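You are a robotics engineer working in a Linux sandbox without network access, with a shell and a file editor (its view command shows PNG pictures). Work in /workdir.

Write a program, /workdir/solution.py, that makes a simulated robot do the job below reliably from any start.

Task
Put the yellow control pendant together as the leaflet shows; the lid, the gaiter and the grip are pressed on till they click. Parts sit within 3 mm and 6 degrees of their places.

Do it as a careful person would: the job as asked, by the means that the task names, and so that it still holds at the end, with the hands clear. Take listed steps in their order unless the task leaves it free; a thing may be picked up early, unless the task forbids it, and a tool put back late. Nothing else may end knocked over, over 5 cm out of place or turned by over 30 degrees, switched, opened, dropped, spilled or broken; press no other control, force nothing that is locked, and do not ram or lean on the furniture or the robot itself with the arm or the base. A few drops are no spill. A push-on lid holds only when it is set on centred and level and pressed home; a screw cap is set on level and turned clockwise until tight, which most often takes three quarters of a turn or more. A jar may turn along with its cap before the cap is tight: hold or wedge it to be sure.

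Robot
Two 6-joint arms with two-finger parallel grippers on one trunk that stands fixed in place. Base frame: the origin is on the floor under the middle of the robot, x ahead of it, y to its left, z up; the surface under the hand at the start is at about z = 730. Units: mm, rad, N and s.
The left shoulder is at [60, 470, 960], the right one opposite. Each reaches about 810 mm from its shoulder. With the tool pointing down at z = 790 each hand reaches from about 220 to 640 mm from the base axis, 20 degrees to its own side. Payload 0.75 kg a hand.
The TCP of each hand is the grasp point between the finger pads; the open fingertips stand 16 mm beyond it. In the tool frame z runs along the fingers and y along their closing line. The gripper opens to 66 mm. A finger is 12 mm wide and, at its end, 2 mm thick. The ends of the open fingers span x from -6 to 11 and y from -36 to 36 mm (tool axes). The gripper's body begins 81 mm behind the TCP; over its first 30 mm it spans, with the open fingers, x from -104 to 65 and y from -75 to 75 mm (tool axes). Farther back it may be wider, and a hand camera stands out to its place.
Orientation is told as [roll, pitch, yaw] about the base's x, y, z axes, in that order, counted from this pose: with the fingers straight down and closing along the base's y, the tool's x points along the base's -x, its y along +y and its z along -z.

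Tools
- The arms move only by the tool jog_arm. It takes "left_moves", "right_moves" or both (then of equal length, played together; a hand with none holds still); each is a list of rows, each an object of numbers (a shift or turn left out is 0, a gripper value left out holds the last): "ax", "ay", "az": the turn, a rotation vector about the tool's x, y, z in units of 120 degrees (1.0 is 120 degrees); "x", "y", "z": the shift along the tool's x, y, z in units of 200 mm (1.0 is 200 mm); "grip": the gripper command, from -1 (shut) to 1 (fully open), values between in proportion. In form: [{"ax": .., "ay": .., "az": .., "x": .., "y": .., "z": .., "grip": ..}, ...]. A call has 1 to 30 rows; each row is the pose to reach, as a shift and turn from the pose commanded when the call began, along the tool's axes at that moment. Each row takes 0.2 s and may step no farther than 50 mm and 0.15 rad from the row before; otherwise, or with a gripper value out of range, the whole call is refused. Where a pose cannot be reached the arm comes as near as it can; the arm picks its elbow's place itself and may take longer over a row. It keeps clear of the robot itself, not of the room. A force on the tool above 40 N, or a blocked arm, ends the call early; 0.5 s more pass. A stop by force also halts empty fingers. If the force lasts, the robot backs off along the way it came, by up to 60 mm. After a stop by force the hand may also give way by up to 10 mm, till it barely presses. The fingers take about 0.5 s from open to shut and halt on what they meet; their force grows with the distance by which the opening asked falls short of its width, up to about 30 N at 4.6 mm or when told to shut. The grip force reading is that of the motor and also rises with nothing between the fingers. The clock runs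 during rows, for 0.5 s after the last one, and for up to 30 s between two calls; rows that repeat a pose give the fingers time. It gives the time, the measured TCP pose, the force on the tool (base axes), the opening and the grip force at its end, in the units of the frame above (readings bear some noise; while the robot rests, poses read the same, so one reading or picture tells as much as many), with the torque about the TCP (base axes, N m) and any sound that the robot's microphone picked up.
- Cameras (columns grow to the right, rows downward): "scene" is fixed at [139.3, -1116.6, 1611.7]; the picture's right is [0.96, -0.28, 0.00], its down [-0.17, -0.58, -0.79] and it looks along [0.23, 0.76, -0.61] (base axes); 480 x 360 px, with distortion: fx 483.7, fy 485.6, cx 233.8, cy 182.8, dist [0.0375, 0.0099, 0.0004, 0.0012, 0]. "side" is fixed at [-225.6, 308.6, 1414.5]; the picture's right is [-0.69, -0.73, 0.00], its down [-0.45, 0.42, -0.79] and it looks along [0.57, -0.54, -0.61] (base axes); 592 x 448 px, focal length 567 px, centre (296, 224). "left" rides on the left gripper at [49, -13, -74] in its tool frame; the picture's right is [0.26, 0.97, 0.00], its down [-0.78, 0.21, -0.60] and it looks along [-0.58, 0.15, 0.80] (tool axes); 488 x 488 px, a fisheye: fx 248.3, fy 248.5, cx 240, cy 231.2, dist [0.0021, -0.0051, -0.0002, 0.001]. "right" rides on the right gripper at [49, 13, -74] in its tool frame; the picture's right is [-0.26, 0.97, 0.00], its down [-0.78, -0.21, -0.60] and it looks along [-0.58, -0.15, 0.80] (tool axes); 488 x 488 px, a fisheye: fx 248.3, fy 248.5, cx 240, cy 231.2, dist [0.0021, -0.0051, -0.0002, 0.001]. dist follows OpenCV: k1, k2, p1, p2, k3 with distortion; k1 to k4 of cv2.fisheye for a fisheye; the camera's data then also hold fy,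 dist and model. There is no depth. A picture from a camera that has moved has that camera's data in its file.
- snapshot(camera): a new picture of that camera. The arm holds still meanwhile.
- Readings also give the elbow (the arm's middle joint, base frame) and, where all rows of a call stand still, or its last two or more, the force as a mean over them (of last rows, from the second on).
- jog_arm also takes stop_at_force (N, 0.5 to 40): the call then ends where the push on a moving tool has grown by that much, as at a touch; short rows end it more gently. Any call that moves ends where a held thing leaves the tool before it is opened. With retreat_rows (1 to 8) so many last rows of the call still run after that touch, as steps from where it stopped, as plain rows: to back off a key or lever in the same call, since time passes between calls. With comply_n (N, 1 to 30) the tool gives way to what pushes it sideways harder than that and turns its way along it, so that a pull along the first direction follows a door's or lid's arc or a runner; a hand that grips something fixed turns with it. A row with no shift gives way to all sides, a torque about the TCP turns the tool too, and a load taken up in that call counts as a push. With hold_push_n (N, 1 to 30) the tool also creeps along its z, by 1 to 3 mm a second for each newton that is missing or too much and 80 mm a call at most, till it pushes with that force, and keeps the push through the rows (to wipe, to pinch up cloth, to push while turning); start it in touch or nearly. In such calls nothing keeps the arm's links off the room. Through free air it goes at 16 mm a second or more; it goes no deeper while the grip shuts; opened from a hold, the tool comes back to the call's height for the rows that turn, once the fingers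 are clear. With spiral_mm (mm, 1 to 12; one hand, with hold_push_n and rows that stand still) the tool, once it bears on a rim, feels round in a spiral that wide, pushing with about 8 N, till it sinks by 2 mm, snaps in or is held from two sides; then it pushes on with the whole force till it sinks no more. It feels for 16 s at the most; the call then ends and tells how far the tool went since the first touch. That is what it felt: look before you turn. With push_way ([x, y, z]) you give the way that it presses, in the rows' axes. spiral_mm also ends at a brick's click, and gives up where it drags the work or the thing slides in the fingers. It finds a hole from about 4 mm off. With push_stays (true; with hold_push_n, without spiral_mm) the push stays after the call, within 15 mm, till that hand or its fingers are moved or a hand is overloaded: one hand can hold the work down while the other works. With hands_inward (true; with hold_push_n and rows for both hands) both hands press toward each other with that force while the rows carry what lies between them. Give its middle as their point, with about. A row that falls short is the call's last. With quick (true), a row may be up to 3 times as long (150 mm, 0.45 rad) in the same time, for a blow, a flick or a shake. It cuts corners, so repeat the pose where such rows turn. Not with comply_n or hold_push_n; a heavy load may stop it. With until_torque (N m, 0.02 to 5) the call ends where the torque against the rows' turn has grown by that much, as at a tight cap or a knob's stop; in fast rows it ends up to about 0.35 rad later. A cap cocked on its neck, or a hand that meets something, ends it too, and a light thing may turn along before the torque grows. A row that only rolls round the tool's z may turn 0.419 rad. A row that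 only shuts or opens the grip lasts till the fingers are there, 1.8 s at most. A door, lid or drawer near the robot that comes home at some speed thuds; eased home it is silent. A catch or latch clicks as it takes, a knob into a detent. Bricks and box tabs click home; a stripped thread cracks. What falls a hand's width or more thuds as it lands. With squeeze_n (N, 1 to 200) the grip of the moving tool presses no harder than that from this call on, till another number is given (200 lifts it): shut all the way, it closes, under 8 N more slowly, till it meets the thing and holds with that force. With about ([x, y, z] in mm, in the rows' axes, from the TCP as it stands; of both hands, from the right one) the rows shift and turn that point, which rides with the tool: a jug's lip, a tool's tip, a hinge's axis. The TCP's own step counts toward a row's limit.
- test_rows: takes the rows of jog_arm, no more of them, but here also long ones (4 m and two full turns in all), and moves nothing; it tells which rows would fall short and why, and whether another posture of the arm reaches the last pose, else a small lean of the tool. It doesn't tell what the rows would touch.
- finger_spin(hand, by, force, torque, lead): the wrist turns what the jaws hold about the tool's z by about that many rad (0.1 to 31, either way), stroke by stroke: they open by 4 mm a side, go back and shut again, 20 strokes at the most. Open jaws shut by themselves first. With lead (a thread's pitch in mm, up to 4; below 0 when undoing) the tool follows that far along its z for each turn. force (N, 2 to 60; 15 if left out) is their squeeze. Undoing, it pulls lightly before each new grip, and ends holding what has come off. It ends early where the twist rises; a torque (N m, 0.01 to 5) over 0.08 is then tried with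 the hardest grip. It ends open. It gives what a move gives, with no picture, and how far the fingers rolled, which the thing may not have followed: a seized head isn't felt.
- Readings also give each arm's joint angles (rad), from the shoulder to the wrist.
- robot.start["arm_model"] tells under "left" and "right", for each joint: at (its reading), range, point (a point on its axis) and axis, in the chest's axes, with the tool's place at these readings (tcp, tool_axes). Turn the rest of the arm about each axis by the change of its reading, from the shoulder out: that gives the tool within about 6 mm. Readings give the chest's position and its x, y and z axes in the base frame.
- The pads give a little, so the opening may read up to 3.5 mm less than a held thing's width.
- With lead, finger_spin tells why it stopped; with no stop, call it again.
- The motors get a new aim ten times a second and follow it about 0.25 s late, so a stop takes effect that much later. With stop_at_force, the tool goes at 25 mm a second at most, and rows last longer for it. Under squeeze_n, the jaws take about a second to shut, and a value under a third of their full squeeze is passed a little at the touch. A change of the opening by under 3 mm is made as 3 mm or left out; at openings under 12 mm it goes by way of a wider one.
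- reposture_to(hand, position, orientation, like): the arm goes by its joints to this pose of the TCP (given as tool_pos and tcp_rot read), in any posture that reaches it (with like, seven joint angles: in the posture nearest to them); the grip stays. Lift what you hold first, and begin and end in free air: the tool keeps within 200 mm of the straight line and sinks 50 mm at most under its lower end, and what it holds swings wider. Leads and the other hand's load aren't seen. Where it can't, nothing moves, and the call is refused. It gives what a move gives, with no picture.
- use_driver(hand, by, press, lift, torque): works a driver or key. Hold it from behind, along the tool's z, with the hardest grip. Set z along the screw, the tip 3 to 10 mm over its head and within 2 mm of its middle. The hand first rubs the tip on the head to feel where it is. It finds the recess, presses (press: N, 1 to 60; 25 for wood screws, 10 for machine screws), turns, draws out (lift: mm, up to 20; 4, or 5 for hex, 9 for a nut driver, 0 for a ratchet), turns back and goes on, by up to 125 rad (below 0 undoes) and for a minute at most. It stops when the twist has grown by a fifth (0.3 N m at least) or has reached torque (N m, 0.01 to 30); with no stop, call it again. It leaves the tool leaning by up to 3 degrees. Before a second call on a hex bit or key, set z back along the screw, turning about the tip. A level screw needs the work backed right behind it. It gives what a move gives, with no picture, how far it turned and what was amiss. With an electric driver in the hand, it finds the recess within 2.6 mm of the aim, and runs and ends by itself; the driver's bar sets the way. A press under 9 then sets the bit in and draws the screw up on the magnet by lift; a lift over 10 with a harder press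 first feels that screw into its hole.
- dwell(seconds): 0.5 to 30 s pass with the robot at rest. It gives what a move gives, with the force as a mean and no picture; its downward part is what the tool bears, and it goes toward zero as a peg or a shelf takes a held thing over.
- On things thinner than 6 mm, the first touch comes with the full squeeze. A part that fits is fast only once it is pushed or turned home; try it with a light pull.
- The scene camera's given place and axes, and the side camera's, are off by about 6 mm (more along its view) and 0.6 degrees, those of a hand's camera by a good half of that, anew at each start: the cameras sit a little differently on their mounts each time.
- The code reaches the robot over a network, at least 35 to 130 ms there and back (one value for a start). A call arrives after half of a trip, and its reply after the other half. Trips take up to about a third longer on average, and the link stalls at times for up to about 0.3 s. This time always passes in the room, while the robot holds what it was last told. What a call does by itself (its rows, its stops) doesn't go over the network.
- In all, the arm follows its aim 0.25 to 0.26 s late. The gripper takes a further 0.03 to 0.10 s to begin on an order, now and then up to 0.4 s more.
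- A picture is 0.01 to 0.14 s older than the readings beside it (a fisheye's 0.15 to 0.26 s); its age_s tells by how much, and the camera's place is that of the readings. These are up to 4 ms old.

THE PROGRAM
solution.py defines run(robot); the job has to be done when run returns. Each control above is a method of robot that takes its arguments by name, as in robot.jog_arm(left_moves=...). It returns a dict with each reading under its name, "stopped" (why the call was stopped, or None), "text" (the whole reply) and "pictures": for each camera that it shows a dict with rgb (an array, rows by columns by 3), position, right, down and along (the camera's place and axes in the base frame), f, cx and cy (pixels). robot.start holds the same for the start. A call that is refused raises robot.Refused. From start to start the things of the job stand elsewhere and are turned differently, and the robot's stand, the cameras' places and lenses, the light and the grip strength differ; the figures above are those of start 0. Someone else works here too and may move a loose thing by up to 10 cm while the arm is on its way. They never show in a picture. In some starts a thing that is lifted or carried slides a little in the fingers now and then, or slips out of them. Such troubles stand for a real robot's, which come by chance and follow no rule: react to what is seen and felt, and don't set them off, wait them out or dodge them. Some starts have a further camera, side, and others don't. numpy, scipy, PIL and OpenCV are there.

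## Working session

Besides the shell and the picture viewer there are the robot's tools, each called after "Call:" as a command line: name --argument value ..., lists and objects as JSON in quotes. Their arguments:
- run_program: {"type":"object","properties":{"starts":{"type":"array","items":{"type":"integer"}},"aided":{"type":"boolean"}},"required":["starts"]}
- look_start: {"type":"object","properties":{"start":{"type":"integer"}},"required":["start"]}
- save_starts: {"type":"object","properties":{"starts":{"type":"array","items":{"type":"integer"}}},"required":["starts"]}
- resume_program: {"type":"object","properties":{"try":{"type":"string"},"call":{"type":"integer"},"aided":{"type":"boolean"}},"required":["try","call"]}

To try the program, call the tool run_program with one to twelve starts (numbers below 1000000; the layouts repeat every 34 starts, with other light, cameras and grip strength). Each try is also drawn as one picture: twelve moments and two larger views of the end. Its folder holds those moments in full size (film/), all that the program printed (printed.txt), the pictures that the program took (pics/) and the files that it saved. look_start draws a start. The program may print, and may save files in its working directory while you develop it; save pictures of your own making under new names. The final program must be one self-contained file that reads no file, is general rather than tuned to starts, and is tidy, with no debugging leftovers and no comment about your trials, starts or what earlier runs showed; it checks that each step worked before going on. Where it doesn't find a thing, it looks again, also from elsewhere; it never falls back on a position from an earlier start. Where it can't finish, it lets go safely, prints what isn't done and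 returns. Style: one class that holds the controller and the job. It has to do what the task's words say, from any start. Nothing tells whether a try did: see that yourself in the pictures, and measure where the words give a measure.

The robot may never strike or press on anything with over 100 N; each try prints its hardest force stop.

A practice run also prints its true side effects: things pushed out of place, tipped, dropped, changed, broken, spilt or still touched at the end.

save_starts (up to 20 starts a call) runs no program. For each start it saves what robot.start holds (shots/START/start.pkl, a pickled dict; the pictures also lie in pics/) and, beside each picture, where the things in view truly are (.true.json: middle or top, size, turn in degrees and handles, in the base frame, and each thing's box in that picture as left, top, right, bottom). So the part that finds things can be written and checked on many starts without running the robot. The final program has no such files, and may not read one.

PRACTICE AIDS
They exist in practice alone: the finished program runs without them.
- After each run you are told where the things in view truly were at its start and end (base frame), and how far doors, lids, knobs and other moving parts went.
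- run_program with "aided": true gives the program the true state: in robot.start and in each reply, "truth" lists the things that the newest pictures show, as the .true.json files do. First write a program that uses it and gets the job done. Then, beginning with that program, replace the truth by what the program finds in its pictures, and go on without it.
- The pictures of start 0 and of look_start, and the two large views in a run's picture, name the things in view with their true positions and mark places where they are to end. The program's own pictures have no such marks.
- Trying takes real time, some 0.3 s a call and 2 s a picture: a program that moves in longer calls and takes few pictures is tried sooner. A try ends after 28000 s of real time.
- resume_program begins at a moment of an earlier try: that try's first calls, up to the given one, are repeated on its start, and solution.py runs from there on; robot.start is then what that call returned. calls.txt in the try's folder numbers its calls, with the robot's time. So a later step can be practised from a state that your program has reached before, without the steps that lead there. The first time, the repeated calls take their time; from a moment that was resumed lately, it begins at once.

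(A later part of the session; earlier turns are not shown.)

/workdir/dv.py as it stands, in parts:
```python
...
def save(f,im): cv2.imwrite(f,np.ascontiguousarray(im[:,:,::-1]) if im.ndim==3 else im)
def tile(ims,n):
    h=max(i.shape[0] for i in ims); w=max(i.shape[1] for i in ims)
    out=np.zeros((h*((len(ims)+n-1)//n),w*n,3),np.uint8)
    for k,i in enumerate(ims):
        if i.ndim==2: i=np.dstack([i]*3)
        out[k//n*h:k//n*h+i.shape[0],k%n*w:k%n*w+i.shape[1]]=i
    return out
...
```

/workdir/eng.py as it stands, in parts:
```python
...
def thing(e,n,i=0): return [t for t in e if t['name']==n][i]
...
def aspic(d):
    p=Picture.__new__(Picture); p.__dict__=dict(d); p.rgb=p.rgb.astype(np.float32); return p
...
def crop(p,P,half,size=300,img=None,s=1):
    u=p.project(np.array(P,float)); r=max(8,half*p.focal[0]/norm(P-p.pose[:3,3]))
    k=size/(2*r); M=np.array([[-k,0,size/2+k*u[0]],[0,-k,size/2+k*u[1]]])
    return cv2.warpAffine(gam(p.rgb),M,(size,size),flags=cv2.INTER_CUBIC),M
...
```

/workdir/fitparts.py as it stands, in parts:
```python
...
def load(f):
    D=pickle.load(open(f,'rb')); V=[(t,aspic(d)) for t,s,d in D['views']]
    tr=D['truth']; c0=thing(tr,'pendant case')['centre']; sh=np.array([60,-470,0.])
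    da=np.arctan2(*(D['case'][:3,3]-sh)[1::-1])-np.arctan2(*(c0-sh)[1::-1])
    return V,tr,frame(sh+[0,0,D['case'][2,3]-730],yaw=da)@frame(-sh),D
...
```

```bash
cd /workdir && cat src/f_ctl.py solution.py dv.py; cat tab.txt | head -60
```

```text
# ---------------------------------------------------------------- the controller and the job

ROW_UNITS = np.repeat([200.0, np.radians(120)], 3)
STIFFNESS = np.array([250e3, 280e3, 220e3, 75e3, 75e3, 75e3])
OPEN = 66.0
SIGHT = unit([-0.25, 0, 0.97])


class Trouble(Exception):
    """A step did not go as it should."""


class PendantJob:
    """Puts the control pendant together."""

    def __init__(self, robot):
        self.robot = robot
        self.left, self.right = Arm("left", robot.start), Arm("right", robot.start)
        self.case = None

    # ------------------------------------------------------------ moving

    def jog(self, arm, aims, grip=None, **options):
        """Send the arm through some commanded poses; tells whether it got through them."""
        for first in range(0, len(aims), 30):
            origin, rows = arm.forward(arm.aim), []
            for aim in aims[first:first + 30]:
                change = (gap(origin, aim) / ROW_UNITS).round(7)
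                rows.append(dict(zip(("x", "y", "z", "ax", "ay", "az"), change.tolist())))
                if grip is not None:
                    rows[-1]["grip"] = float(np.clip(2 * grip / OPEN - 1, -1, 1))
            self.reply = self.robot.jog_arm(**{arm.side + "_moves": rows}, **options)
            arm.read(self.reply)
            if self.reply["stopped"]:
                arm.aim = arm.reading
                return False
            arm.aim = arm.solve(aim)
        return True

    def steer(self, arm, aims, **options):
        """Move the joints' aims through some values, in steps that fit a row."""
        poses, last = [], arm.aim
        for aim in aims:
            probes = [arm.forward(q) for q in np.linspace(last, aim, 7)]
            steps = [gap(a, b) for a, b in zip(probes, probes[1:])]
            count = int(6 * max(max(norm(s[:3]) / 42, norm(s[3:]) / 0.125) for s in steps)) + 1
            poses += [arm.forward(q) for q in np.linspace(last, aim, count + 1)[1:]]
            last = aim
        return self.jog(arm, poses + poses[-1:], **options)

    def follow(self, arm, path, **options):
        """Move through some joint angles in free air, making up for the joints' sag and play."""
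        rest, play = arm.reading + arm.sag(arm.reading), arm.play(arm.reading)
        arm.aim = np.clip(arm.aim, rest - 1.4 * play, rest + 1.4 * play)
        slack, last, aims = (arm.aim - rest) / play, arm.angles, []
        for q in path:
            slack = np.where(np.abs(q - last) > 0.002, np.sign(q - last), slack)
            aims.append(q - arm.offsets + arm.sag(q) + slack * arm.play(q))
            last = q
        return self.steer(arm, aims, **options)

    def shifted_aim(self, arm, shift):
        """The commanded pose, not turned, that shifts the tool by so much in base axes."""
        origin, place = arm.forward(arm.aim), arm.pose[:3, 3]
        effects = [arm.forward(arm.angles + arm.solve(shifted(origin, 0.1 * e)) - arm.aim)[:3, 3] - place for e in np.eye(3)]
        return shifted(origin, np.linalg.solve(np.transpose(effects), 0.1 * np.asarray(shift, float)))

    def slide(self, arm, shift, pace=8.0, **options):
        """Go on by a shift without turning; the joints keep their play if it continues the last move."""
        origin, goal = arm.forward(arm.aim), self.shifted_aim(arm, shift)
        shares = np.linspace(0, 1, int(norm(shift) / pace) + 2)[1:]
        return self.jog(arm, [shifted(origin, (goal - origin)[:3, 3] * s) for s in [*shares, 1]], **options)

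    def swing(self, arm, aim, **options):
        """Come to a commanded pose from above and from one side, so that the play is always taken up alike."""
        q = arm.solve(aim)
        back = (2 * arm.play(q) + [0.004, 0.008, 0.006, 0, 0, 0]) * [-1, -1, -arm.elbow_way, 0, 0, 0]

        def away(shares):
            return shifted(aim, arm.wrist(q + back * [*shares, 0, 0, 0]) - arm.wrist(q))

        shares = [(0, 1, 0), (1, 1, 1), (1, 1, 1), (0.3, 1, 0.3), (0, 1, 0), (0, 0.5, 0), (0, 0.15, 0), (0, 0, 0), (0, 0, 0)]
        return self.jog(arm, [away(s) for s in shares], **options)

    def settle(self, arm, target, near=0.4, square=0.009, **options):
        """Bring the tool to a pose in free air, ready to go straight down from it."""
        q = arm.solve(target)
        arm.elbow_way = 1 if arm.wrist(q)[2] - 8 > arm.shoulder[2] else -1
        aim = q - arm.offsets + arm.sag(q) + arm.play(q) * [1, 1, arm.elbow_way, 0, -1, 0]
        self.follow(arm, [arm.solve(shifted(target, 6 * UP))], **options)
        self.swing(arm, arm.forward(aim))
        for _ in range(6):
            miss = gap(arm.pose, target)
            if norm(miss[:3]) < near and norm(miss[3:]) < square:
                break
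            self.correct(arm, target, square)

    def correct(self, arm, target, square=0.009):
        """One step toward a near pose; a small turn is left out, since turning unsettles the wrist."""
        if norm(gap(arm.pose, target)[3:]) > square:
            return self.swing(arm, arm.forward(arm.aim + arm.solve(target) - arm.angles))
        return self.swing(arm, self.shifted_aim(arm, (target - arm.pose)[:3, 3]))

    def grip(self, arm, opening, **options):
        return self.jog(arm, [arm.forward(arm.aim)] * 3, grip=opening, **options)

    # ------------------------------------------------------------ looking

    def look(self, arm):
        """A picture of a hand's camera, with its true pose and with the fingers marked."""
        picture = Picture(self.robot.snapshot(camera=arm.side)["pictures"][arm.side])
        picture.reading, picture.pose = arm.reading, arm.pose @ arm.mount
        picture.hide(fingers(round(arm.opening)), arm.pose)
        return picture

    def find_fingers(self, arm):
        """Learn the seat of a hand's camera from the outline of its fingers."""
        information, reaches = np.diag(MOUNT_SPREAD ** -2.0), (22, 15, 10, 6, 4, 2.5, 1.5)
        for opening in (24, OPEN):
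            self.grip(arm, opening)
            picture = self.look(arm)
            picture.hidden[:HAND_ROW] = 0
            tool, agreement, information = fit_shape(picture, fingers(round(arm.opening)), arm.pose, information, reaches=reaches)
            arm.mount = inverse(tool) @ picture.pose
            self.note('fingers', arm.side, agreement, arm.mount[:3, 3])
        arm.finger_sighting = inverse(arm.mount), surety(information, [0.3, 0.3, 0.3, 0.005, 0.005, 0.005])

    def calibrate(self, arm):
        """Fit the arm's offsets and its camera's seat, and for the right arm the case's pose, to all sightings."""
        def misfits(change):
            if arm is self.left:
                return np.r_[arm.misfits(change, self.case), change[12:]]
            case = self.case @ step(change[12:])
            return np.r_[arm.misfits(change, case), case[2, :2] / 0.001, (case[2, 3] - TABLE_HEIGHT) / 1.5]

        result = least_squares(misfits, np.zeros(18), loss="soft_l1", x_scale=np.repeat([.01, .01, 1, .01, 1, .01], 3), max_nfev=8)
        arm.offsets, arm.mount = arm.offsets + result.x[:6], arm.mount @ step(result.x[6:12])
        self.case = self.case @ step(result.x[12:])
        self.note('calib', arm.side, len(arm.sightings), np.degrees(arm.offsets), arm.mount[:3, 3], self.case[:3, 3], np.degrees(heading(self.case)), result.fun[12:-3].std())

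    def viewpoint(self, arm, point, distance, axes):
        """The tool's pose, with the given axes, from which its camera sees a point well."""
        return frame(point - axes @ (arm.mount[:3, 3] + distance * SIGHT), axes)
import sys; sys.path.insert(0,'/workdir')
from eng import *
def axes(az,tilt,yaw): return about_z(az)@about_y(-tilt)@about_z(yaw-az)@TOOL_DOWN
def run(robot):
    J=PendantJob(robot); tr=robot.start['truth']; R,L=J.right,J.left; log=[]
    def go(arm,T):
        q=arm.solve(T)
        if arm.room(q)<0.03: return False
        up=np.array([0,-.22,0,0,.22,0])
        ok=J.follow(arm,[arm.angles+up*(arm.pose[2,3]<880),q+up*(T[2,3]<880),q]); m=gap(arm.pose,T); print('  go',T[:3,3],m[:3],m[3:]*1e3,J.reply['stopped']); return ok
    def snap(arm,tag):
        p=J.look(arm); p.rgb=p.rgb.astype(np.uint8); log.append((tag,arm.side,p)); p2=Picture.__new__(Picture); p2.__dict__=dict(p.__dict__); p2.rgb=p.rgb.astype(np.float32); return p2
    go(L,frame([330,300,950],TOOL_DOWN)); go(R,frame([330,-330,950],TOOL_DOWN))
    J.find_fingers(L); J.find_fingers(R)
    c=thing(tr,'pendant case'); J.case=tpose(c); C=case_shape()
    def cal(arm,views):
        for d,tilt,side,yaw in views:
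            P=J.case[:3,3]+30*UP; az=np.arctan2(*(P-arm.shoulder)[1::-1])
            if not go(arm,J.viewpoint(arm,P,d,axes(az+side,tilt,az+yaw))): print('skip'); continue
            p=snap(arm,'case'); n=len(arm.sightings)
            T,a,inf=fit_shape(p,C,J.case,(15,15,15,.08,.08,.08),reaches=(24,18,12,8,6,4,2.5,1.5) if n<2 else (8,5,3,1.5))
            print('case',a,gap(J.case,T))
            if a>.35: arm.sightings.append((p.reading,inverse(p.pose)@T,surety(inf,[.15]*3+[.001]*3))); J.calibrate(arm)
    cal(R,[(260,0,0,-.7),(220,0,0,.8),(200,.5,0,0),(200,.45,1.5,-1.5),(200,.45,-1.5,1.5),(200,.3,3.1,-2.3),(200,.6,0,2.3),(330,.3,0,-.7)])
    for name,i in (('slot grommet',0),('slot grommet',1),('damper ring',0),('rubber keypad',0),('stick gaiter',0),('stick grip',0),('clamp collar',0)):
        t=thing(tr,name,i); P=np.array(t['centre']); az=np.arctan2(*(P-R.shoulder)[1::-1]); y0=np.radians(t['yaw']); y0=az+wrap(y0-az,np.pi/2)
        for d,tilt,side,yaw in ((135,0,0,y0),(135,.4,y0-az,y0),(135,.4,y0-az-1.57,y0-1.57),(140,.55,.8,az+.8)):
            if go(R,J.viewpoint(R,P,d,axes(az+side,tilt,yaw)) if tilt==0 else frame(P-axes(az+side,tilt,yaw)@[8,0,62],axes(az+side,tilt,yaw))): snap(R,name+str(i))
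        if i==0 and name in('slot grommet','damper ring'):
            T=frame(P+45*UP,TOOL_DOWN); go(R,T); t0=J.reply['time']
            jog=J.jog
            def jj(*a,**k):
                r=jog(*a,**k); m=gap(R.pose,T); print('    ',m[:3],m[3:]*1e3); return r
            J.jog=jj; J.settle(R,T,near=.2); J.slide(R,-15*UP); J.jog=jog
    go(R,frame([330,-330,950],TOOL_DOWN))
    cal(L,[(330,.5,0,0),(330,.6,0,1.2),(330,.6,0,-1.2),(260,.8,0,0)])
    for name in('joystick board','pendant lid','lid gasket'):
        t=thing(tr,name); P=np.array(t['centre']); P[2]=750; az=np.arctan2(*(P-L.shoulder)[1::-1]); y0=np.radians(t['yaw']); y0=az+wrap(y0-az,np.pi/2)
        for d,tilt,side,yaw in ((200,0,0,y0),(200,0,0,y0-1.57),(190,.6,y0-az,y0),(190,.6,y0-az-1.57,y0-1.57),(190,.6,y0-az+1.57,y0+1.57)):
            if go(L,J.viewpoint(L,P,d+(name=='joystick board')*25,axes(az+side,tilt,yaw))): snap(L,name+'0')
    go(L,frame([300,110,900],axes(-1.57,1.0,-1.57)))
    for yaw in(0,1.57):
        go(R,frame([330,-140,800],axes(0,0,yaw))); snap(L,'hand'); log[-1][2].other=R.pose
    out=[]
    for tag,side,p in log:
        arm=R if side=='right' else L; p.pose=arm.forward(p.reading+arm.offsets)@arm.mount; out.append((tag,side,p.__dict__))
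    pickle.dump(dict(views=out,case=J.case,truth=tr),open('views.pkl','wb'))
import numpy as np, cv2, json, glob, pickle
from scipy.spatial.transform import Rotation as Rot
def loadpic(f):
    f=f[:-4] if f.endswith('.png') else f
    d=json.load(open(f+'.json')); d['rgb']=cv2.imread(f+'.png')[:,:,::-1].copy(); return d
def camR(p): return np.array([p['right'],p['down'],p['along']],float).T
def projc(p,X):
    X=np.asarray(X,float)
    fx=p['f'];fy=p.get('fy',fx)
    if p.get('model')=='fisheye':
        r=np.hypot(X[...,0],X[...,1])+1e-12; th=np.arctan2(r,X[...,2]); k=p['dist']; t2=th*th
        s=th*(1+t2*(k[0]+t2*(k[1]+t2*(k[2]+t2*k[3]))))/r
        return np.stack([fx*s*X[...,0]+p['cx'],fy*s*X[...,1]+p['cy']],-1)
    x=X[...,0]/X[...,2];y=X[...,1]/X[...,2]
    if 'dist' in p:
        k1,k2,p1,p2,k3=p['dist']; r2=x*x+y*y; s=1+r2*(k1+r2*(k2+r2*k3))
        x,y=x*s+2*p1*x*y+p2*(r2+2*x*x),y*s+p1*(r2+2*y*y)+2*p2*x*y
    return np.stack([fx*x+p['cx'],fy*y+p['cy']],-1)
def proj(p,X): return projc(p,(np.asarray(X,float)-np.array(p['position']))@camR(p))
def plane(p,o,u,v,nu,nv,s):
    a,b=np.meshgrid((np.arange(nu)-nu/2)*s,(np.arange(nv)-nv/2)*s)
    X=np.array(o)+a[...,None]*np.array(u)+b[...,None]*np.array(v)
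    q=proj(p,X).astype(np.float32)
    return cv2.remap(p['rgb'],q[...,0],q[...,1],cv2.INTER_CUBIC)
def save(f,im): cv2.imwrite(f,np.ascontiguousarray(im[:,:,::-1]) if im.ndim==3 else im)
def tile(ims,n):
    h=max(i.shape[0] for i in ims); w=max(i.shape[1] for i in ims)
    out=np.zeros((h*((len(ims)+n-1)//n),w*n,3),np.uint8)
    for k,i in enumerate(ims):
        if i.ndim==2: i=np.dstack([i]*3)
        out[k//n*h:k//n*h+i.shape[0],k%n*w:k%n*w+i.shape[1]]=i
    return out
def up(im,s): return cv2.resize(im,None,fx=s,fy=s,interpolation=cv2.INTER_CUBIC)
def pinhole(p,dirc,upc,f,w,h):
    z=np.array(dirc,float); z/=np.linalg.norm(z); x=np.cross(z,upc); x/=np.linalg.norm(x); y=np.cross(z,x)
    a,b=np.meshgrid((np.arange(w)-w/2)/f,(np.arange(h)-h/2)/f)
    q=projc(p,z+a[...,None]*x+b[...,None]*y).astype(np.float32)
    return cv2.remap(p['rgb'],q[...,0],q[...,1],cv2.INTER_CUBIC)
== clamp collar
0 [305.0, -183.0, 734.0] yaw -87.0 tilt 0 sz [51.0, 51.0, 9.0] [730.0, 739.0]
1 [322.0, -99.0, 734.0] yaw 81.0 tilt 0 sz [51.0, 51.0, 9.0] [730.0, 739.0]
2 [361.0, -59.0, 734.0] yaw 62.0 tilt 0 sz [51.0, 51.0, 9.0] [730.0, 739.0]
3 [273.0, -214.0, 734.0] yaw -78.0 tilt 0 sz [51.0, 51.0, 9.0] [730.0, 739.0]
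4 [333.0, -407.0, 734.0] yaw -60.0 tilt 0 sz [51.0, 51.0, 9.0] [730.0, 739.0]
5 [287.0, -282.0, 734.0] yaw -159.0 tilt 0 sz [51.0, 51.0, 9.0] [730.0, 739.0]
6 [203.0, -116.0, 734.0] yaw 163.0 tilt 0 sz [51.0, 51.0, 9.0] [730.0, 739.0]
7 [472.0, -402.0, 734.0] yaw -170.0 tilt 0 sz [51.0, 51.0, 9.0] [730.0, 739.0]
8 [309.0, -68.0, 734.0] yaw -158.0 tilt 0 sz [51.0, 51.0, 9.0] [730.0, 739.0]
9 [256.0, -299.0, 734.0] yaw 2.0 tilt 0 sz [51.0, 51.0, 9.0] [730.0, 739.0]
10 [374.0, -145.0, 734.0] yaw 104.0 tilt 0 sz [51.0, 51.0, 9.0] [730.0, 739.0]
11 [309.0, -100.0, 734.0] yaw 20.0 tilt 0 sz [51.0, 51.0, 9.0] [730.0, 739.0]
12 [284.0, -114.0, 734.0] yaw -155.0 tilt 0 sz [51.0, 51.0, 9.0] [730.0, 739.0]
13 [395.0, -203.0, 734.0] yaw -10.0 tilt 0 sz [51.0, 51.0, 9.0] [730.0, 739.0]
14 [357.0, -63.0, 734.0] yaw 51.0 tilt 0 sz [51.0, 51.0, 9.0] [730.0, 739.0]
15 [256.0, -271.0, 734.0] yaw -78.0 tilt 0 sz [51.0, 51.0, 9.0] [730.0, 739.0]
16 [364.0, -437.0, 734.0] yaw -92.0 tilt 0 sz [51.0, 51.0, 9.0] [730.0, 739.0]
17 [417.0, -193.0, 734.0] yaw 70.0 tilt 0 sz [51.0, 51.0, 9.0] [730.0, 739.0]
18 [373.0, -186.0, 734.0] yaw 31.0 tilt 0 sz [51.0, 51.0, 9.0] [730.0, 739.0]
19 [196.0, -58.0, 734.0] yaw 42.0 tilt 0 sz [51.0, 51.0, 9.0] [730.0, 739.0]
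20 [588.0, -117.0, 734.0] yaw -178.0 tilt 0 sz [51.0, 51.0, 9.0] [730.0, 739.0]
21 [379.0, -160.0, 734.0] yaw -100.0 tilt 0 sz [51.0, 51.0, 9.0] [730.0, 739.0]
22 [338.0, -349.0, 734.0] yaw 45.0 tilt 0 sz [51.0, 51.0, 9.0] [730.0, 739.0]
23 [376.0, -278.0, 734.0] yaw -61.0 tilt 0 sz [51.0, 51.0, 9.0] [730.0, 739.0]
24 [401.0, -148.0, 734.0] yaw -124.0 tilt 0 sz [51.0, 51.0, 9.0] [730.0, 739.0]
25 [374.0, -364.0, 734.0] yaw -40.0 tilt 0 sz [51.0, 51.0, 9.0] [730.0, 739.0]
26 [507.0, -385.0, 734.0] yaw 57.0 tilt 0 sz [51.0, 51.0, 9.0] [730.0, 739.0]
27 [392.0, -160.0, 734.0] yaw 57.0 tilt 0 sz [51.0, 51.0, 9.0] [730.0, 739.0]
28 [215.0, -227.0, 734.0] yaw -44.0 tilt 0 sz [51.0, 51.0, 9.0] [730.0, 739.0]
29 [254.0, -197.0, 734.0] yaw 134.0 tilt 0 sz [51.0, 51.0, 9.0] [730.0, 739.0]
30 [280.0, -249.0, 734.0] yaw -30.0 tilt 0 sz [51.0, 51.0, 9.0] [730.0, 739.0]
31 [326.0, -268.0, 734.0] yaw 134.0 tilt 0 sz [51.0, 51.0, 9.0] [730.0, 739.0]
32 [339.0, -129.0, 734.0] yaw -119.0 tilt 0 sz [51.0, 51.0, 9.0] [730.0, 739.0]
33 [512.0, -76.0, 734.0] yaw 71.0 tilt 0 sz [51.0, 51.0, 9.0] [730.0, 739.0]
== damper ring
0 [422.0, -397.0, 736.0] yaw 44.0 tilt 0 sz [16.0, 16.0, 12.0] [730.0, 742.0] | [335.0, -393.0, 736.0] yaw 25.0 tilt 0 sz [16.0, 16.0, 12.0] [730.0, 742.0]
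1 [467.0, -326.0, 736.0] yaw 80.0 tilt 0 sz [16.0, 16.0, 12.0] [730.0, 742.0] | [546.0, -383.0, 736.0] yaw -89.0 tilt 0 sz [16.0, 16.0, 12.0] [730.0, 742.0]
2 [651.0, -321.0, 736.0] yaw -82.0 tilt 0 sz [16.0, 16.0, 12.0] [730.0, 742.0] | [670.0, -241.0, 736.0] yaw 45.0 tilt 0 sz [16.0, 16.0, 12.0] [730.0, 742.0]
3 [543.0, -108.0, 736.0] yaw -109.0 tilt 0 sz [16.0, 16.0, 12.0] [730.0, 742.0] | [249.0, -380.0, 736.0] yaw -106.0 tilt 0 sz [16.0, 16.0, 12.0] [730.0, 742.0]
4 [306.0, -55.0, 736.0] yaw 170.0 tilt 0 sz [16.0, 16.0, 12.0] [730.0, 742.0] | [509.0, -398.0, 736.0] yaw -25.0 tilt 0 sz [16.0, 16.0, 12.0] [730.0, 742.0]
5 [530.0, -32.0, 736.0] yaw 19.0 tilt 0 sz [16.0, 16.0, 12.0] [730.0, 742.0] | [458.0, -336.0, 736.0] yaw 106.0 tilt 0 sz [16.0, 16.0, 12.0] [730.0, 742.0]
6 [400.0, -361.0, 736.0] yaw -55.0 tilt 0 sz [16.0, 16.0, 12.0] [730.0, 742.0] | [265.0, -162.0, 736.0] yaw 91.0 tilt 0 sz [16.0, 16.0, 12.0] [730.0, 742.0]
7 [449.0, -186.0, 736.0] yaw 13.0 tilt 0 sz [16.0, 16.0, 12.0] [730.0, 742.0] | [558.0, -213.0, 736.0] yaw 148.0 tilt 0 sz [16.0, 16.0, 12.0] [730.0, 742.0]
8 [335.0, -304.0, 736.0] yaw 8.0 tilt 0 sz [16.0, 16.0, 12.0] [730.0, 742.0] | [601.0, -417.0, 736.0] yaw 58.0 tilt 0 sz [16.0, 16.0, 12.0] [730.0, 742.0]
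9 [305.0, -226.0, 736.0] yaw -5.0 tilt 0 sz [16.0, 16.0, 12.0] [730.0, 742.0] | [532.0, -399.0, 736.0] yaw -166.0 tilt 0 sz [16.0, 16.0, 12.0] [730.0, 742.0]
10 [599.0, -253.0, 736.0] yaw -11.0 tilt 0 sz [16.0, 16.0, 12.0] [730.0, 742.0] | [429.0, -342.0, 736.0] yaw 112.0 tilt 0 sz [16.0, 16.0, 12.0] [730.0, 742.0]
11 [612.0, -239.0, 736.0] yaw -137.0 tilt 0 sz [16.0, 16.0, 12.0] [730.0, 742.0] | [480.0, -24.0, 736.0] yaw -105.0 tilt 0 sz [16.0, 16.0, 12.0] [730.0, 742.0]
12 [275.0, -230.0, 736.0] yaw -44.0 tilt 0 sz [16.0, 16.0, 12.0] [730.0, 742.0] | [350.0, -309.0, 736.0] yaw 138.0 tilt 0 sz [16.0, 16.0, 12.0] [730.0, 742.0]
13 [599.0, -24.0, 736.0] yaw 25.0 tilt 0 sz [16.0, 16.0, 12.0] [730.0, 742.0] | [399.0, -289.0, 736.0] yaw 44.0 tilt 0 sz [16.0, 16.0, 12.0] [730.0, 742.0]
14 [468.0, -374.0, 736.0] yaw 46.0 tilt 0 sz [16.0, 16.0, 12.0] [730.0, 742.0] | [337.0, -398.0, 736.0] yaw 162.0 tilt 0 sz [16.0, 16.0, 12.0] [730.0, 742.0]
15 [499.0, -419.0, 736.0] yaw 19.0 tilt 0 sz [16.0, 16.0, 12.0] [730.0, 742.0] | [226.0, -371.0, 736.0] yaw -149.0 tilt 0 sz [16.0, 16.0, 12.0] [730.0, 742.0]
16 [446.0, -259.0, 736.0] yaw 3.0 tilt 0 sz [16.0, 16.0, 12.0] [730.0, 742.0] | [472.0, -174.0, 736.0] yaw -143.0 tilt 0 sz [16.0, 16.0, 12.0] [730.0, 742.0]
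17 [539.0, -257.0, 736.0] yaw -129.0 tilt 0 sz [16.0, 16.0, 12.0] [730.0, 742.0] | [503.0, -274.0, 736.0] yaw 100.0 tilt 0 sz [16.0, 16.0, 12.0] [730.0, 742.0]
18 [553.0, -350.0, 736.0] yaw 38.0 tilt 0 sz [16.0, 16.0, 12.0] [730.0, 742.0] | [543.0, -398.0, 736.0] yaw -91.0 tilt 0 sz [16.0, 16.0, 12.0] [730.0, 742.0]
19 [459.0, -265.0, 736.0] yaw 158.0 tilt 0 sz [16.0, 16.0, 12.0] [730.0, 742.0] | [262.0, -299.0, 736.0] yaw -157.0 tilt 0 sz [16.0, 16.0, 12.0] [730.0, 742.0]
20 [591.0, -35.0, 736.0] yaw 111.0 tilt 0 sz [16.0, 16.0, 12.0] [730.0, 742.0] | [543.0, -406.0, 736.0] yaw 8.0 tilt 0 sz [16.0, 16.0, 12.0] [730.0, 742.0]
21 [620.0, -131.0, 736.0] yaw 168.0 tilt 0 sz [16.0, 16.0, 12.0] [730.0, 742.0] | [598.0, -315.0, 736.0] yaw 144.0 tilt 0 sz [16.0, 16.0, 12.0] [730.0, 742.0]
22 [512.0, -53.0, 736.0] yaw 57.0 tilt 0 sz [16.0, 16.0, 12.0] [730.0, 742.0] | [320.0, -414.0, 736.0] yaw 44.0 tilt 0 sz [16.0, 16.0, 12.0] [730.0, 742.0]
23 [310.0, -248.0, 736.0] yaw -128.0 tilt 0 sz [16.0, 16.0, 12.0] [730.0, 742.0] | [306.0, -418.0, 736.0] yaw 41.0 tilt 0 sz [16.0, 16.0, 12.0] [730.0, 742.0]
```

View /workdir/start0/pics/000_scene.png

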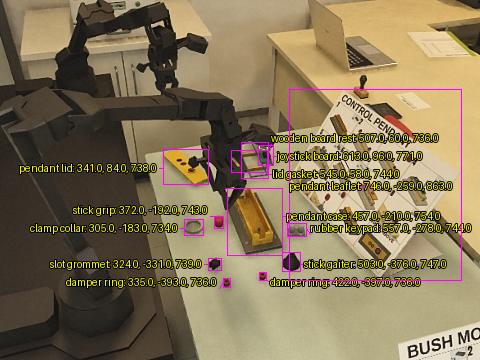

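```bash
cd /workdir && ls v pics runs start0/pics shots/9 shots/9/pics; cat runs/011_start9/printed.txt | head -120
```

```text
pics:

runs:
003_start0
004_start28
005_start9
006_start9
007_start14
007_start9
008_start9
009_start9
010_start9
011_start9

shots/9:
pics
start.pkl

shots/9/pics:
000_left.json
000_left.png
000_left.true.json
000_right.json
000_right.png
000_right.true.json
000_scene.json
000_scene.png
000_scene.true.json
000_side.json
000_side.png
000_side.true.json

start0/pics:
000_left.json
000_left.png
000_right.json
000_right.png
000_scene.json
000_scene.png
000_side.json
000_side.png

v:
a.png
b.png
c.png
d.png
e.png
  go [330. 300. 950.] [ 0.1  0.3 -0.7] [ 7.   -5.   -0.02] None
  go [ 330. -330.  950.] [0.5 0.  0.2] [-2.01 -7.    3.01] None
[6.2] fingers left 0.747 [ 48.63 -12.38 -72.02]
[8.2] fingers left 0.713 [ 48.71 -12.51 -72.13]
[9.9] fingers right 0.677 [ 45.36  12.24 -73.69]
[11.5] fingers right 0.642 [ 45.45  12.07 -73.78]
  go [ 401.48 -133.43  937.99] [-0.76 -0.19 -1.2 ] [-4.99 -7.   -1.58] None
case 0.6552841686105045 [-10.3   -4.54   0.83  -0.02   0.05  -0.01]
[14.1] calib right 1 [-0.41 -0.06  0.17 -0.63  0.27 -0.18] [ 45.47  12.   -73.78] [ 419.92 -119.77  729.92] -93.2 4.66
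  go [ 431.92 -129.19  899.17] [ 0.79  0.54 -0.72] [ 4.62  1.72 -9.17] None
case 0.6479069634606176 [-2.16  1.11  1.29 -0.    0.03 -0.01]
[18.2] calib right 2 [ 0.06  0.06  0.15 -1.54  0.41 -0.24] [ 45.5   12.22 -73.74] [ 420.   -119.88  729.83] -93.3 1.49
  go [ 384.53 -171.44  862.96] [-0.41  0.1  -1.11] [ 5.96 -0.07 -4.89] None
case 0.713358570347384 [ 3.65  2.07  1.1   0.    0.02 -0.  ]
[21.8] calib right 3 [ 0.63  0.45 -0.53 -2.36  1.17 -0.02] [ 45.38  12.27 -73.92] [ 419.07 -121.38  729.7 ] -92.7 0.783
  go [ 441.25 -167.56  868.72] [ 2.32 -1.63 -0.33] [ 5.15  0.6  -5.53] None
case 0.6655344095725375 [ 0.65 -0.04 -0.83  0.   -0.   -0.  ]
[26.9] calib right 4 [ 0.    0.3  -0.33 -2.3   1.29 -0.29] [ 45.42  12.44 -73.88] [ 421.33 -126.24  729.58] -93.1 0.732
  go [394.82 -86.27 870.15] [-1.26  2.47 -2.36] [ 1.27  0.8  -9.14] None
case 0.6884544159280185 [-0.44 -0.08  0.73 -0.    0.    0.  ]
[34.5] calib right 5 [-0.    0.38 -0.43 -2.26  1.36 -0.38] [ 45.48  12.47 -73.7 ] [ 421.2  -125.9   729.48] -93.0 0.846
  go [435.48 -98.3  876.11] [-2.61 -0.15 -0.28] [ 2.57 -6.28  6.53] None
case 0.7284553907173527 [-0.47  0.37  0.14  0.    0.    0.  ]
[44.0] calib right 6 [-0.    0.47 -0.56 -2.24  1.43 -0.41] [ 45.54  12.43 -73.63] [ 421.31 -125.64  729.33] -93.0 0.878
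skip
  go [ 333.9  -189.36  983.59] [ 0.42 -0.45 -1.8 ] [-4.75 -0.22 -6.64] None
case 0.748920835519346 [ 0.03  0.4  -0.03  0.    0.01  0.01]
[48.9] calib right 7 [ 0.    0.45 -0.53 -2.23  1.42 -0.36] [ 45.41  12.39 -73.66] [ 421.27 -125.68  729.44] -93.1 0.871
  go [321.82 -89.21 796.07] [ 2.18 -0.37 -0.37] [-1.32  2.79  8.59] None
  go [291.09 -82.63 799.22] [ 0.82  0.34 -0.09] [1.56 2.08 1.63] None
  go [ 310.71 -116.94  796.04] [-0.06  0.37 -0.65] [-0.    0.99  8.11] None
  go [305. -92. 784.] [ 1.78 -0.97  0.13] [-0.7   4.91  7.1 ] None
     [ 0.07 -0.02  5.48] [-5.79  1.28  4.63]
     [ 1.36 -0.59  0.51] [2.35 5.94 5.23]
     [-0.15  0.3  -0.27] [-0.56  1.86  5.22]
     [ 0.25 -0.6  -0.58] [1.43 3.9  5.27]
     [-0.84  0.59  0.34] [-0.55  2.91  5.25]
     [ 0.36 -0.4   0.32] [1.4  3.93 5.22]
     [-0.14 -0.2  -0.47] [-0.56  2.91  5.23]
     [0.54 0.5  0.03] [0.4  3.85 5.26]
     [  0.61  -0.01 -14.65] [2.9  3.14 4.28]
  go [ 436.82 -285.21  796.07] [ 0.47 -0.73  0.01] [0.15 2.73 5.51] None
  go [ 410.62 -301.91  799.22] [ 1.38 -0.31 -0.33] [-2.52  1.39  5.95] None
  go [ 406.09 -278.63  799.22] [ 2.14 -2.91  0.35] [ 8.23  5.39 -3.69] None
  go [ 412.38 -312.43  796.04] [ 0.47  1.44 -0.44] [-5.55 -0.27  0.81] None
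  go [ 318.36 -215.4   793.07] [0.06 3.15 0.  ] [-7.79  2.76  4.27] None
  go [ 303.54 -242.71  796.22] [-0.09  0.57 -0.17] [ 0.02 -1.7   4.26] None
  go [ 288.29 -224.55  796.22] [ 2.12 -2.67  0.25] [ 5.79  2.99 -9.26] None
  go [ 305.33 -251.58  793.04] [0.97 1.62 0.  ] [-4.69  2.31  0.08] None
  go [ 305. -226.  781.] [ 2.89 -0.82  1.37] [3.83 7.81 0.55] None
     [0.8  0.2  5.97] [-3.38 -0.66 -7.06]
     [ 1.23 -1.31  0.61] [-0.13  4.95 -0.54]
     [ 0.98 -0.52  0.2 ] [ 1.99  3.8  -1.44]
     [-0.32 -0.54 -0.2 ] [ 2.06  3.82 -1.37]
     [-0.63  0.76  0.11] [ 2.09  3.72 -1.35]
     [ 0.28 -0.24  0.1 ] [ 1.99  5.84 -1.36]
     [-0.62  0.17 -0.49] [ 0.08  2.74 -0.4 ]
     [ 0.69 -0.02  0.01] [-0.01  3.77 -0.46]
     [  0.72  -0.27 -14.39] [ 0.95  2.82 -1.48]
  go [ 423.28 -361.79  801.07] [ 0.56 -1.39  0.76] [6.92 5.06 4.84] None
  go [ 412.57 -332.23  804.22] [-1.33 -1.47 -0.05] [ 7.26 -5.3  -7.05] None
  go [ 401.12 -372.16  801.04] [-0.    0.25 -0.12] [-3.83 -1.52  7.67] None
  go [ 522.36 -292.18  804.07] [ 1.32  0.07 -0.39] [-2.96  2.49  1.95] None
  go [ 498.38 -311.95  807.22] [-0.76 -2.02 -0.84] [ 4.26 -1.18  3.39] None
  go [ 491.05 -289.4   807.22] [ 0.45 -1.97 -0.65] [-1.3   0.98 -3.76] None
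  go [ 496.02 -320.56  804.04] [-0.92 -1.79 -1.29] [2.09 1.67 3.8 ] None
  go [ 293.83 -160.42  800.07] [ 0.41 -0.44 -0.35] [ 3.2   2.99 -2.44] None
  go [ 262.96 -156.9   803.22] [ 0.5  -1.54 -0.63] [ 4.73  1.05 -6.23] None
  go [ 274.08 -135.96  803.22] [-2.49 -1.38  1.36] [-2.22 -9.45 -6.44] None
  go [ 284.01 -177.09  800.04] [ 0.61  1.2  -0.36] [-8.2   4.35  1.24] None
  go [ 268.15 -310.97  791.07] [ 0.97 -0.37  0.96] [1.1  0.22 0.93] None
  go [ 239.23 -299.59  794.22] [ 0.64 -2.34  0.28] [ 3.79  0.33 -6.29] None
  go [ 255.4  -282.24  794.22] [-2.04 -0.03 -0.12] [-0.92 -2.4  -2.52] None
  go [ 254.65 -324.55  791.04] [-0.96  0.71  0.55] [-3.06 -9.43  2.2 ] None
  go [ 330. -330.  950.] [-0.54  1.5   0.26] [-0.59  3.43 -2.17] None
  go [355.14   7.49 960.44] [-2.51  0.15 -2.21] [-2.68 -6.    0.6 ] None
case 0.6811097734545167 [-10.09  -4.88  -5.25  -0.01  -0.01  -0.  ]
[241.4] calib left 1 [-0.09 -0.25 -0.42 -0.08 -0.32 -0.04] [ 48.64 -12.52 -72.07] [ 421.27 -125.68  729.44] -93.1 4.27
  go [315.59  -3.27 950.21] [ 1.16 -3.16 -2.51] [ 8.9  -2.45  0.44] None
case 0.7445867211318566 [-8.42  1.88  2.18 -0.   -0.02  0.  ]
[244.9] calib left 2 [-0.43  0.7  -1.09  0.41 -1.17 -0.15] [ 48.28 -12.81 -72.35] [ 421.27 -125.68  729.44] -93.1 1.41
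  go [379.84  12.84 963.23] [ 2.43  1.72 -1.51] [-5.78  3.89  0.2 ] None
case 0.8038887584400509 [-1.72  3.67  2.67  0.   -0.    0.  ]
[250.5] calib left 3 [-0.79  0.94 -1.16  1.14 -1.06 -0.62] [ 48.13 -12.91 -72.23] [ 421.27 -125.68  729.44] -93.1 1.86
skip
  go [410.58 136.91 895.65] [-0.5   0.7   0.22] [ 0.05 -2.5  -2.62] None
  go [410.92 115.43 895.65] [-1.89  0.68  0.11] [-2.63  2.07  7.85] None
  go [392.85 208.04 859.1 ] [ 0.85  3.2  -1.2 ] [-5.44  1.98  2.64] None
  go [317.95 118.91 859.1 ] [ 1.53  0.96 -0.5 ] [-0.74  1.82  7.93] None
  go [282.    80.06 871.44] [ 2.27 -0.67  0.57] [ 2.17  9.62 -2.64] None
  go [268.07  68.   871.44] [-1.63  0.17  0.82] [-5.21 -2.13 -0.68] None
  go [294.62 139.47 842.64] [-0.57  0.01 -2.06] [3.15 5.03 3.11] None
  go [327.49  55.42 842.64] [-4.18 -0.53  3.  ] [  5.78 -18.32   2.91] None
  go [210.55 106.67 842.64] [-0.59 -0.25 -2.42] [ 0.   -2.86  4.37] None
  go [505.77 151.84 871.44] [-1.06  1.46 -2.47] [ 0.12 -3.37 -1.7 ] None
  go [520.84 141.25 871.44] [ 0.64 -0.37 -2.17] [ 1.85 -6.33 -4.08] None
  go [445.07 149.72 842.64] [-1.1  -1.88 -2.99] [ 3.89 -5.38  4.4 ] None
  go [518.67 201.94 842.64] [ 2.48  0.3  -2.98] [ -1.1   -1.72 -11.33] None
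  go [300. 110. 900.] [-3.   -3.44 -1.27] [ 4.84 -6.85 -1.18] None
  go [ 330. -140.  800.] [-0.75 -3.42  0.42] [ 5.57  0.   -1.35] None
  go [ 330. -140.  800.] [ 0.44  1.46 -0.82] [-8.83  0.43  0.9 ] None
```

```bash
cd /workdir && cat fitparts.py | head -60; cat > t7.py <<'E'
from eng import *
D=pickle.load(open('runs/011_start9/views.pkl','rb'))
ims=[]
from collections import Counter
print(Counter((t,s) for t,s,p in D['views']))
tr=D['truth']
for tag,idx,half in (('slot grommet0',2,22),('damper ring0',2,16),('rubber keypad0',2,35),('stick gaiter0',2,35),('stick grip0',2,25),('clamp collar0',2,35),('joystick board0',2,90),('pendant lid0',2,100),('lid gasket0',2,110)):
    v=[aspic(p) for t,s,p in D['views'] if t==tag][idx]
    t=thing(tr,tag[:-1]); P=np.array(t['centre'])
    ims.append(crop(v,P,half*1.2,330)[0])
dv.save('v/a.png',dv.tile(ims,3))
for t in tr: print(t)
E
python t7.py
```

```text
from eng import *
import inspect,sys
from scipy.spatial import cKDTree
def jointfit(model,free,views,T,scene=(),rounds=(8,5,3,2,1.5,1.5),tilt=False,nudge=(.25,.002),fix={}):
    par={k:v.default for k,v in inspect.signature(model).parameters.items()}; par.update(fix)
    N=[np.zeros(6) for v in views]; S=np.repeat(nudge,3)**-2.; P=np.array([1e-3,1e-3,.01 if tilt else 9,*[1 if tilt else 1e7]*2,1.]); T0=T
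    for reach in rounds:
        sol=model(**par); alts=[model(**{**par,f:par[f]+.25}) for f in free]; n=len(free); tot=n+6+6*len(views)
        rowsJ=[];ms=[];ws=[];ag=[]
        for i,p in enumerate(views):
            Tv=T@step(N[i]); o=Outline(p,sol,Tv,scene,spacing=2)
            if len(o.points)<8: continue
            o.search(Tv,reach); m=o.misses(Tv); ag.append(o.agreement(Tv))
            Jp=np.stack([(o.misses(Tv@step(e))-m)/e.sum() for e in np.diag([.02]*3+[2e-4]*3)],1)
            eye=apply(inverse(Tv),p.pose[:3,3]); allp=lambda sl:np.vstack([x[0] for s in sl for x in s.edges(eye,.1)])
            P0=allp(sol); q0=P0[cKDTree(P0).query(o.points)[1]]; pr=lambda X:np.sum(p.project(apply(Tv,X))*o.across,1)
            J=np.zeros((len(m),tot)); J[:,n:n+6]=Jp; J[:,n+6+6*i:n+12+6*i]=Jp
            for k,a in enumerate(alts):
                P1=allp(a); K=(pr(P1[cKDTree(P1).query(q0)[1]])-pr(q0))/.25; K[np.abs(K)<.1]=0; J[:,k]=K
            rowsJ.append(J); ms.append(m); ws.append(o.weight)
        J=np.vstack(rowsJ); m=np.concatenate(ms); w0=np.concatenate(ws); pri=np.r_[np.full(n,.5 if reach<6 else 50),P,np.tile(S,len(views))]; cur=np.r_[np.zeros(n),gap(T0,T),np.ravel(N)]; d=np.zeros(tot)
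        for it in range(4):
            w=w0/(1+((m+J@d)/max(.6,reach/3))**2)**2; H=J.T@(w[:,None]*J)+np.diag(pri); d=-np.linalg.solve(H,J.T@(w*m)+pri*cur)
        for f,x in zip(free,d): par[f]+=float(np.clip(x,-1.5,1.5))
        T=T@step(d[n:n+6]); N=[a+b for a,b in zip(N,d[n+6:].reshape(-1,6))]
    sd=np.sqrt(np.diag(np.linalg.inv(H)))
    print(model.__name__,'agree',np.round(ag,2),' '.join('%s=%.1f(%.1f)'%(f,par[f],s) for f,s in zip(free,sd)),gap(T0,T))
    return model(**par),[T@step(x) for x in N]
def grommet(t=6.5,g=3.4,w=12,n=8,h=18):
    return [box(BLACK,(-g,g),(-n,n),(0,h))]+[box(BLACK,(k*g,k*t),(-w,w),(0,h)) for k in(-1,1)]
def damper(r=8,h=12,b=3.5): return [Round(RED,r,(0,h),bore=b),Round(BLACK,b-.05,(0,h-.05))]
def keypad(l=23,w=13,t=3,x=12,r=8,h=28): return [box(GREY,(-l,l),(-w,w),(0,t))]+[Round(GREY,r,(t,h),k*x) for k in(-1,1)]
def gaiter(r0=22,z0=3,r1=19,z1=7,r2=10.5,z2=27,r3=7,h=34): return [Round(BLACK,r0,(0,z0)),Round(BLACK,r1,(z0,z1)),Round(BLACK,(r1,r2),(z1,z2)),Round(BLACK,r3,(z2,h))]
def grip(r0=10,z0=4,r=12.4,z1=20,r2=10.5,z2=25,r3=6,h=27): return [Round(RED,(r0,r),(0,z0)),Round(RED,r,(z0,z1)),Round(RED,(r,r2),(z1,z2)),Round(RED,(r2,r3),(z2,h))]
def collar(r=25.5,b=20,h=9): return [Round(STEEL,r,(h-.3,h),bore=b)]
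def board(l=71,w=18,t=2,hx=62,hr=3.5,fx=-25,fl=26,fw=16,fb=2.5,fh=7,sx=36,bw=10,bh=14,sr=4,sh=75,px=12,pr=6):
    s=[box(GREEN,(-l,l),(-w,w),(0,t),[(-hx,0,hr),(hx,0,hr)]),box(BLACK,(sx-bw,sx+bw),(-bw,bw),(t,bh)),Round(STEEL,sr,(bh,sh),sx)]
    for k in(-1,1): s+=[box(WHITE,(fx-fl,fx+fl),(k*fw,k*(fw-fb)),(t,fh)),box(WHITE,(fx+k*fl,fx+k*(fl-fb)),(fb-fw,fw-fb),(t,fh)),Round(GOLD,pr,(t,t+.2),fx+k*px)]
    return s
def lid(l=93,w=27,z0=7,z1=11,kx=-25,kd=12,kr=9,sx=36,sr=9,br=12,bh=16):
    return [box(YELLOW,(-l,l),(-w,w),(z0,z1),[(kx-kd,0,kr),(kx+kd,0,kr),(sx,0,sr)]),Round(YELLOW,br,(z1,bh),sx,bore=sr)]
def gasket(l=93,w=27,b=3.3,h=4): return [box(BLUE,(-l,l),(k*w,k*(w-b)),(0,h)) for k in(-1,1)]+[box(BLUE,(k*l,k*(l-b)),(b-w,w-b),(0,h)) for k in(-1,1)]
def load(f):
    D=pickle.load(open(f,'rb')); V=[(t,aspic(d)) for t,s,d in D['views']]
    tr=D['truth']; c0=thing(tr,'pendant case')['centre']; sh=np.array([60,-470,0.])
    da=np.arctan2(*(D['case'][:3,3]-sh)[1::-1])-np.arctan2(*(c0-sh)[1::-1])
    return V,tr,frame(sh+[0,0,D['case'][2,3]-730],yaw=da)@frame(-sh),D
if __name__=='__main__':
    V,tr,E,D=load('runs/011_start9/views.pkl'); ims=[]
    for n,i,m,free,h in (('slot grommet',0,grommet,'t g w n h',20),('slot grommet',1,grommet,'t g w n h',20),('damper ring',0,damper,'r h b',14),('rubber keypad',0,keypad,'l w t x r h',32),('stick gaiter',0,gaiter,'r0 z0 r1 r2 r3 h',30),('stick grip',0,grip,'r0 r r2 r3 h',22),('clamp collar',0,collar,'r b h',32)):
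        vs=[p for t,p in V if t==n+str(i)]; t=thing(tr,n,i)
        sol,Ts=jointfit(m,free.split(),vs,E@tpose(t))
        if i==0: ims+=[show(p,[(sol,T)],apply(E,t['centre']),h,250) for p,T in list(zip(vs,Ts))[:3]]
    dv.save('v/a.png',dv.tile(ims,6))
Counter({('case', 'right'): 7, ('pendant lid0', 'left'): 5, ('slot grommet1', 'right'): 4, ('damper ring0', 'right'): 4, ('stick gaiter0', 'right'): 4, ('stick grip0', 'right'): 4, ('clamp collar0', 'right'): 4, ('joystick board0', 'left'): 4, ('lid gasket0', 'left'): 4, ('slot grommet0', 'right'): 3, ('rubber keypad0', 'right'): 3, ('case', 'left'): 3, ('hand', 'left'): 2})
{'name': 'pendant case', 'centre': [420.0, -120.0, 754.0], 'size': [220.0, 96.0, 48.0], 'yaw': -93.0, 'tilt': 0, 'foot_top_z': [730.0, 778.0]}
{'name': 'slot grommet', 'centre': [305.0, -92.0, 739.0], 'size': [15.0, 24.0, 18.0], 'yaw': 56.0, 'tilt': 0, 'foot_top_z': [730.0, 748.0]}
{'name': 'damper ring', 'centre': [305.0, -226.0, 736.0], 'size': [16.0, 16.0, 12.0], 'yaw': -5.0, 'tilt': 0, 'foot_top_z': [730.0, 742.0]}
{'name': 'slot grommet', 'centre': [420.0, -288.0, 739.0], 'size': [15.0, 24.0, 18.0], 'yaw': 146.0, 'tilt': 0, 'foot_top_z': [730.0, 748.0]}
{'name': 'damper ring', 'centre': [532.0, -399.0, 736.0], 'size': [16.0, 16.0, 12.0], 'yaw': -166.0, 'tilt': 0, 'foot_top_z': [730.0, 742.0]}
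{'name': 'joystick board', 'centre': [400.0, 126.0, 779.0], 'size': [142.0, 36.0, 75.0], 'yaw': -76.0, 'tilt': 0, 'foot_top_z': [742.0, 817.0]}
{'name': 'rubber keypad', 'centre': [412.0, -349.0, 744.0], 'size': [46.0, 26.0, 28.0], 'yaw': -92.0, 'tilt': 0, 'foot_top_z': [730.0, 758.0]}
{'name': 'lid gasket', 'centre': [508.0, 139.0, 744.0], 'size': [186.0, 54.0, 4.0], 'yaw': -88.0, 'tilt': 0, 'foot_top_z': [742.0, 746.0]}
{'name': 'clamp collar', 'centre': [256.0, -299.0, 734.0], 'size': [51.0, 51.0, 9.0], 'yaw': 2.0, 'tilt': 0, 'foot_top_z': [730.0, 739.0]}
{'name': 'pendant lid', 'centre': [269.0, 81.0, 738.0], 'size': [186.0, 54.0, 16.0], 'yaw': -102.0, 'tilt': 0, 'foot_top_z': [730.0, 746.0]}
{'name': 'stick gaiter', 'centre': [506.0, -297.0, 747.0], 'size': [44.0, 44.0, 34.0], 'yaw': -117.0, 'tilt': 0, 'foot_top_z': [730.0, 764.0]}
{'name': 'stick grip', 'centre': [279.0, -152.0, 743.0], 'size': [25.0, 25.0, 27.0], 'yaw': 17.0, 'tilt': 0, 'foot_top_z': [730.0, 757.0]}
{'name': 'wooden board rest', 'centre': [470.0, 138.0, 736.0], 'size': [94.0, 150.0, 12.0], 'yaw': -88.0, 'tilt': 0, 'foot_top_z': [730.0, 742.0]}
{'name': 'pendant leaflet', 'centre': [672.0, -84.0, 863.0], 'size': [420.0, 193.0, 265.0], 'yaw': -89.0, 'tilt': 0, 'foot_top_z': [730.0, 995.0]}
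```

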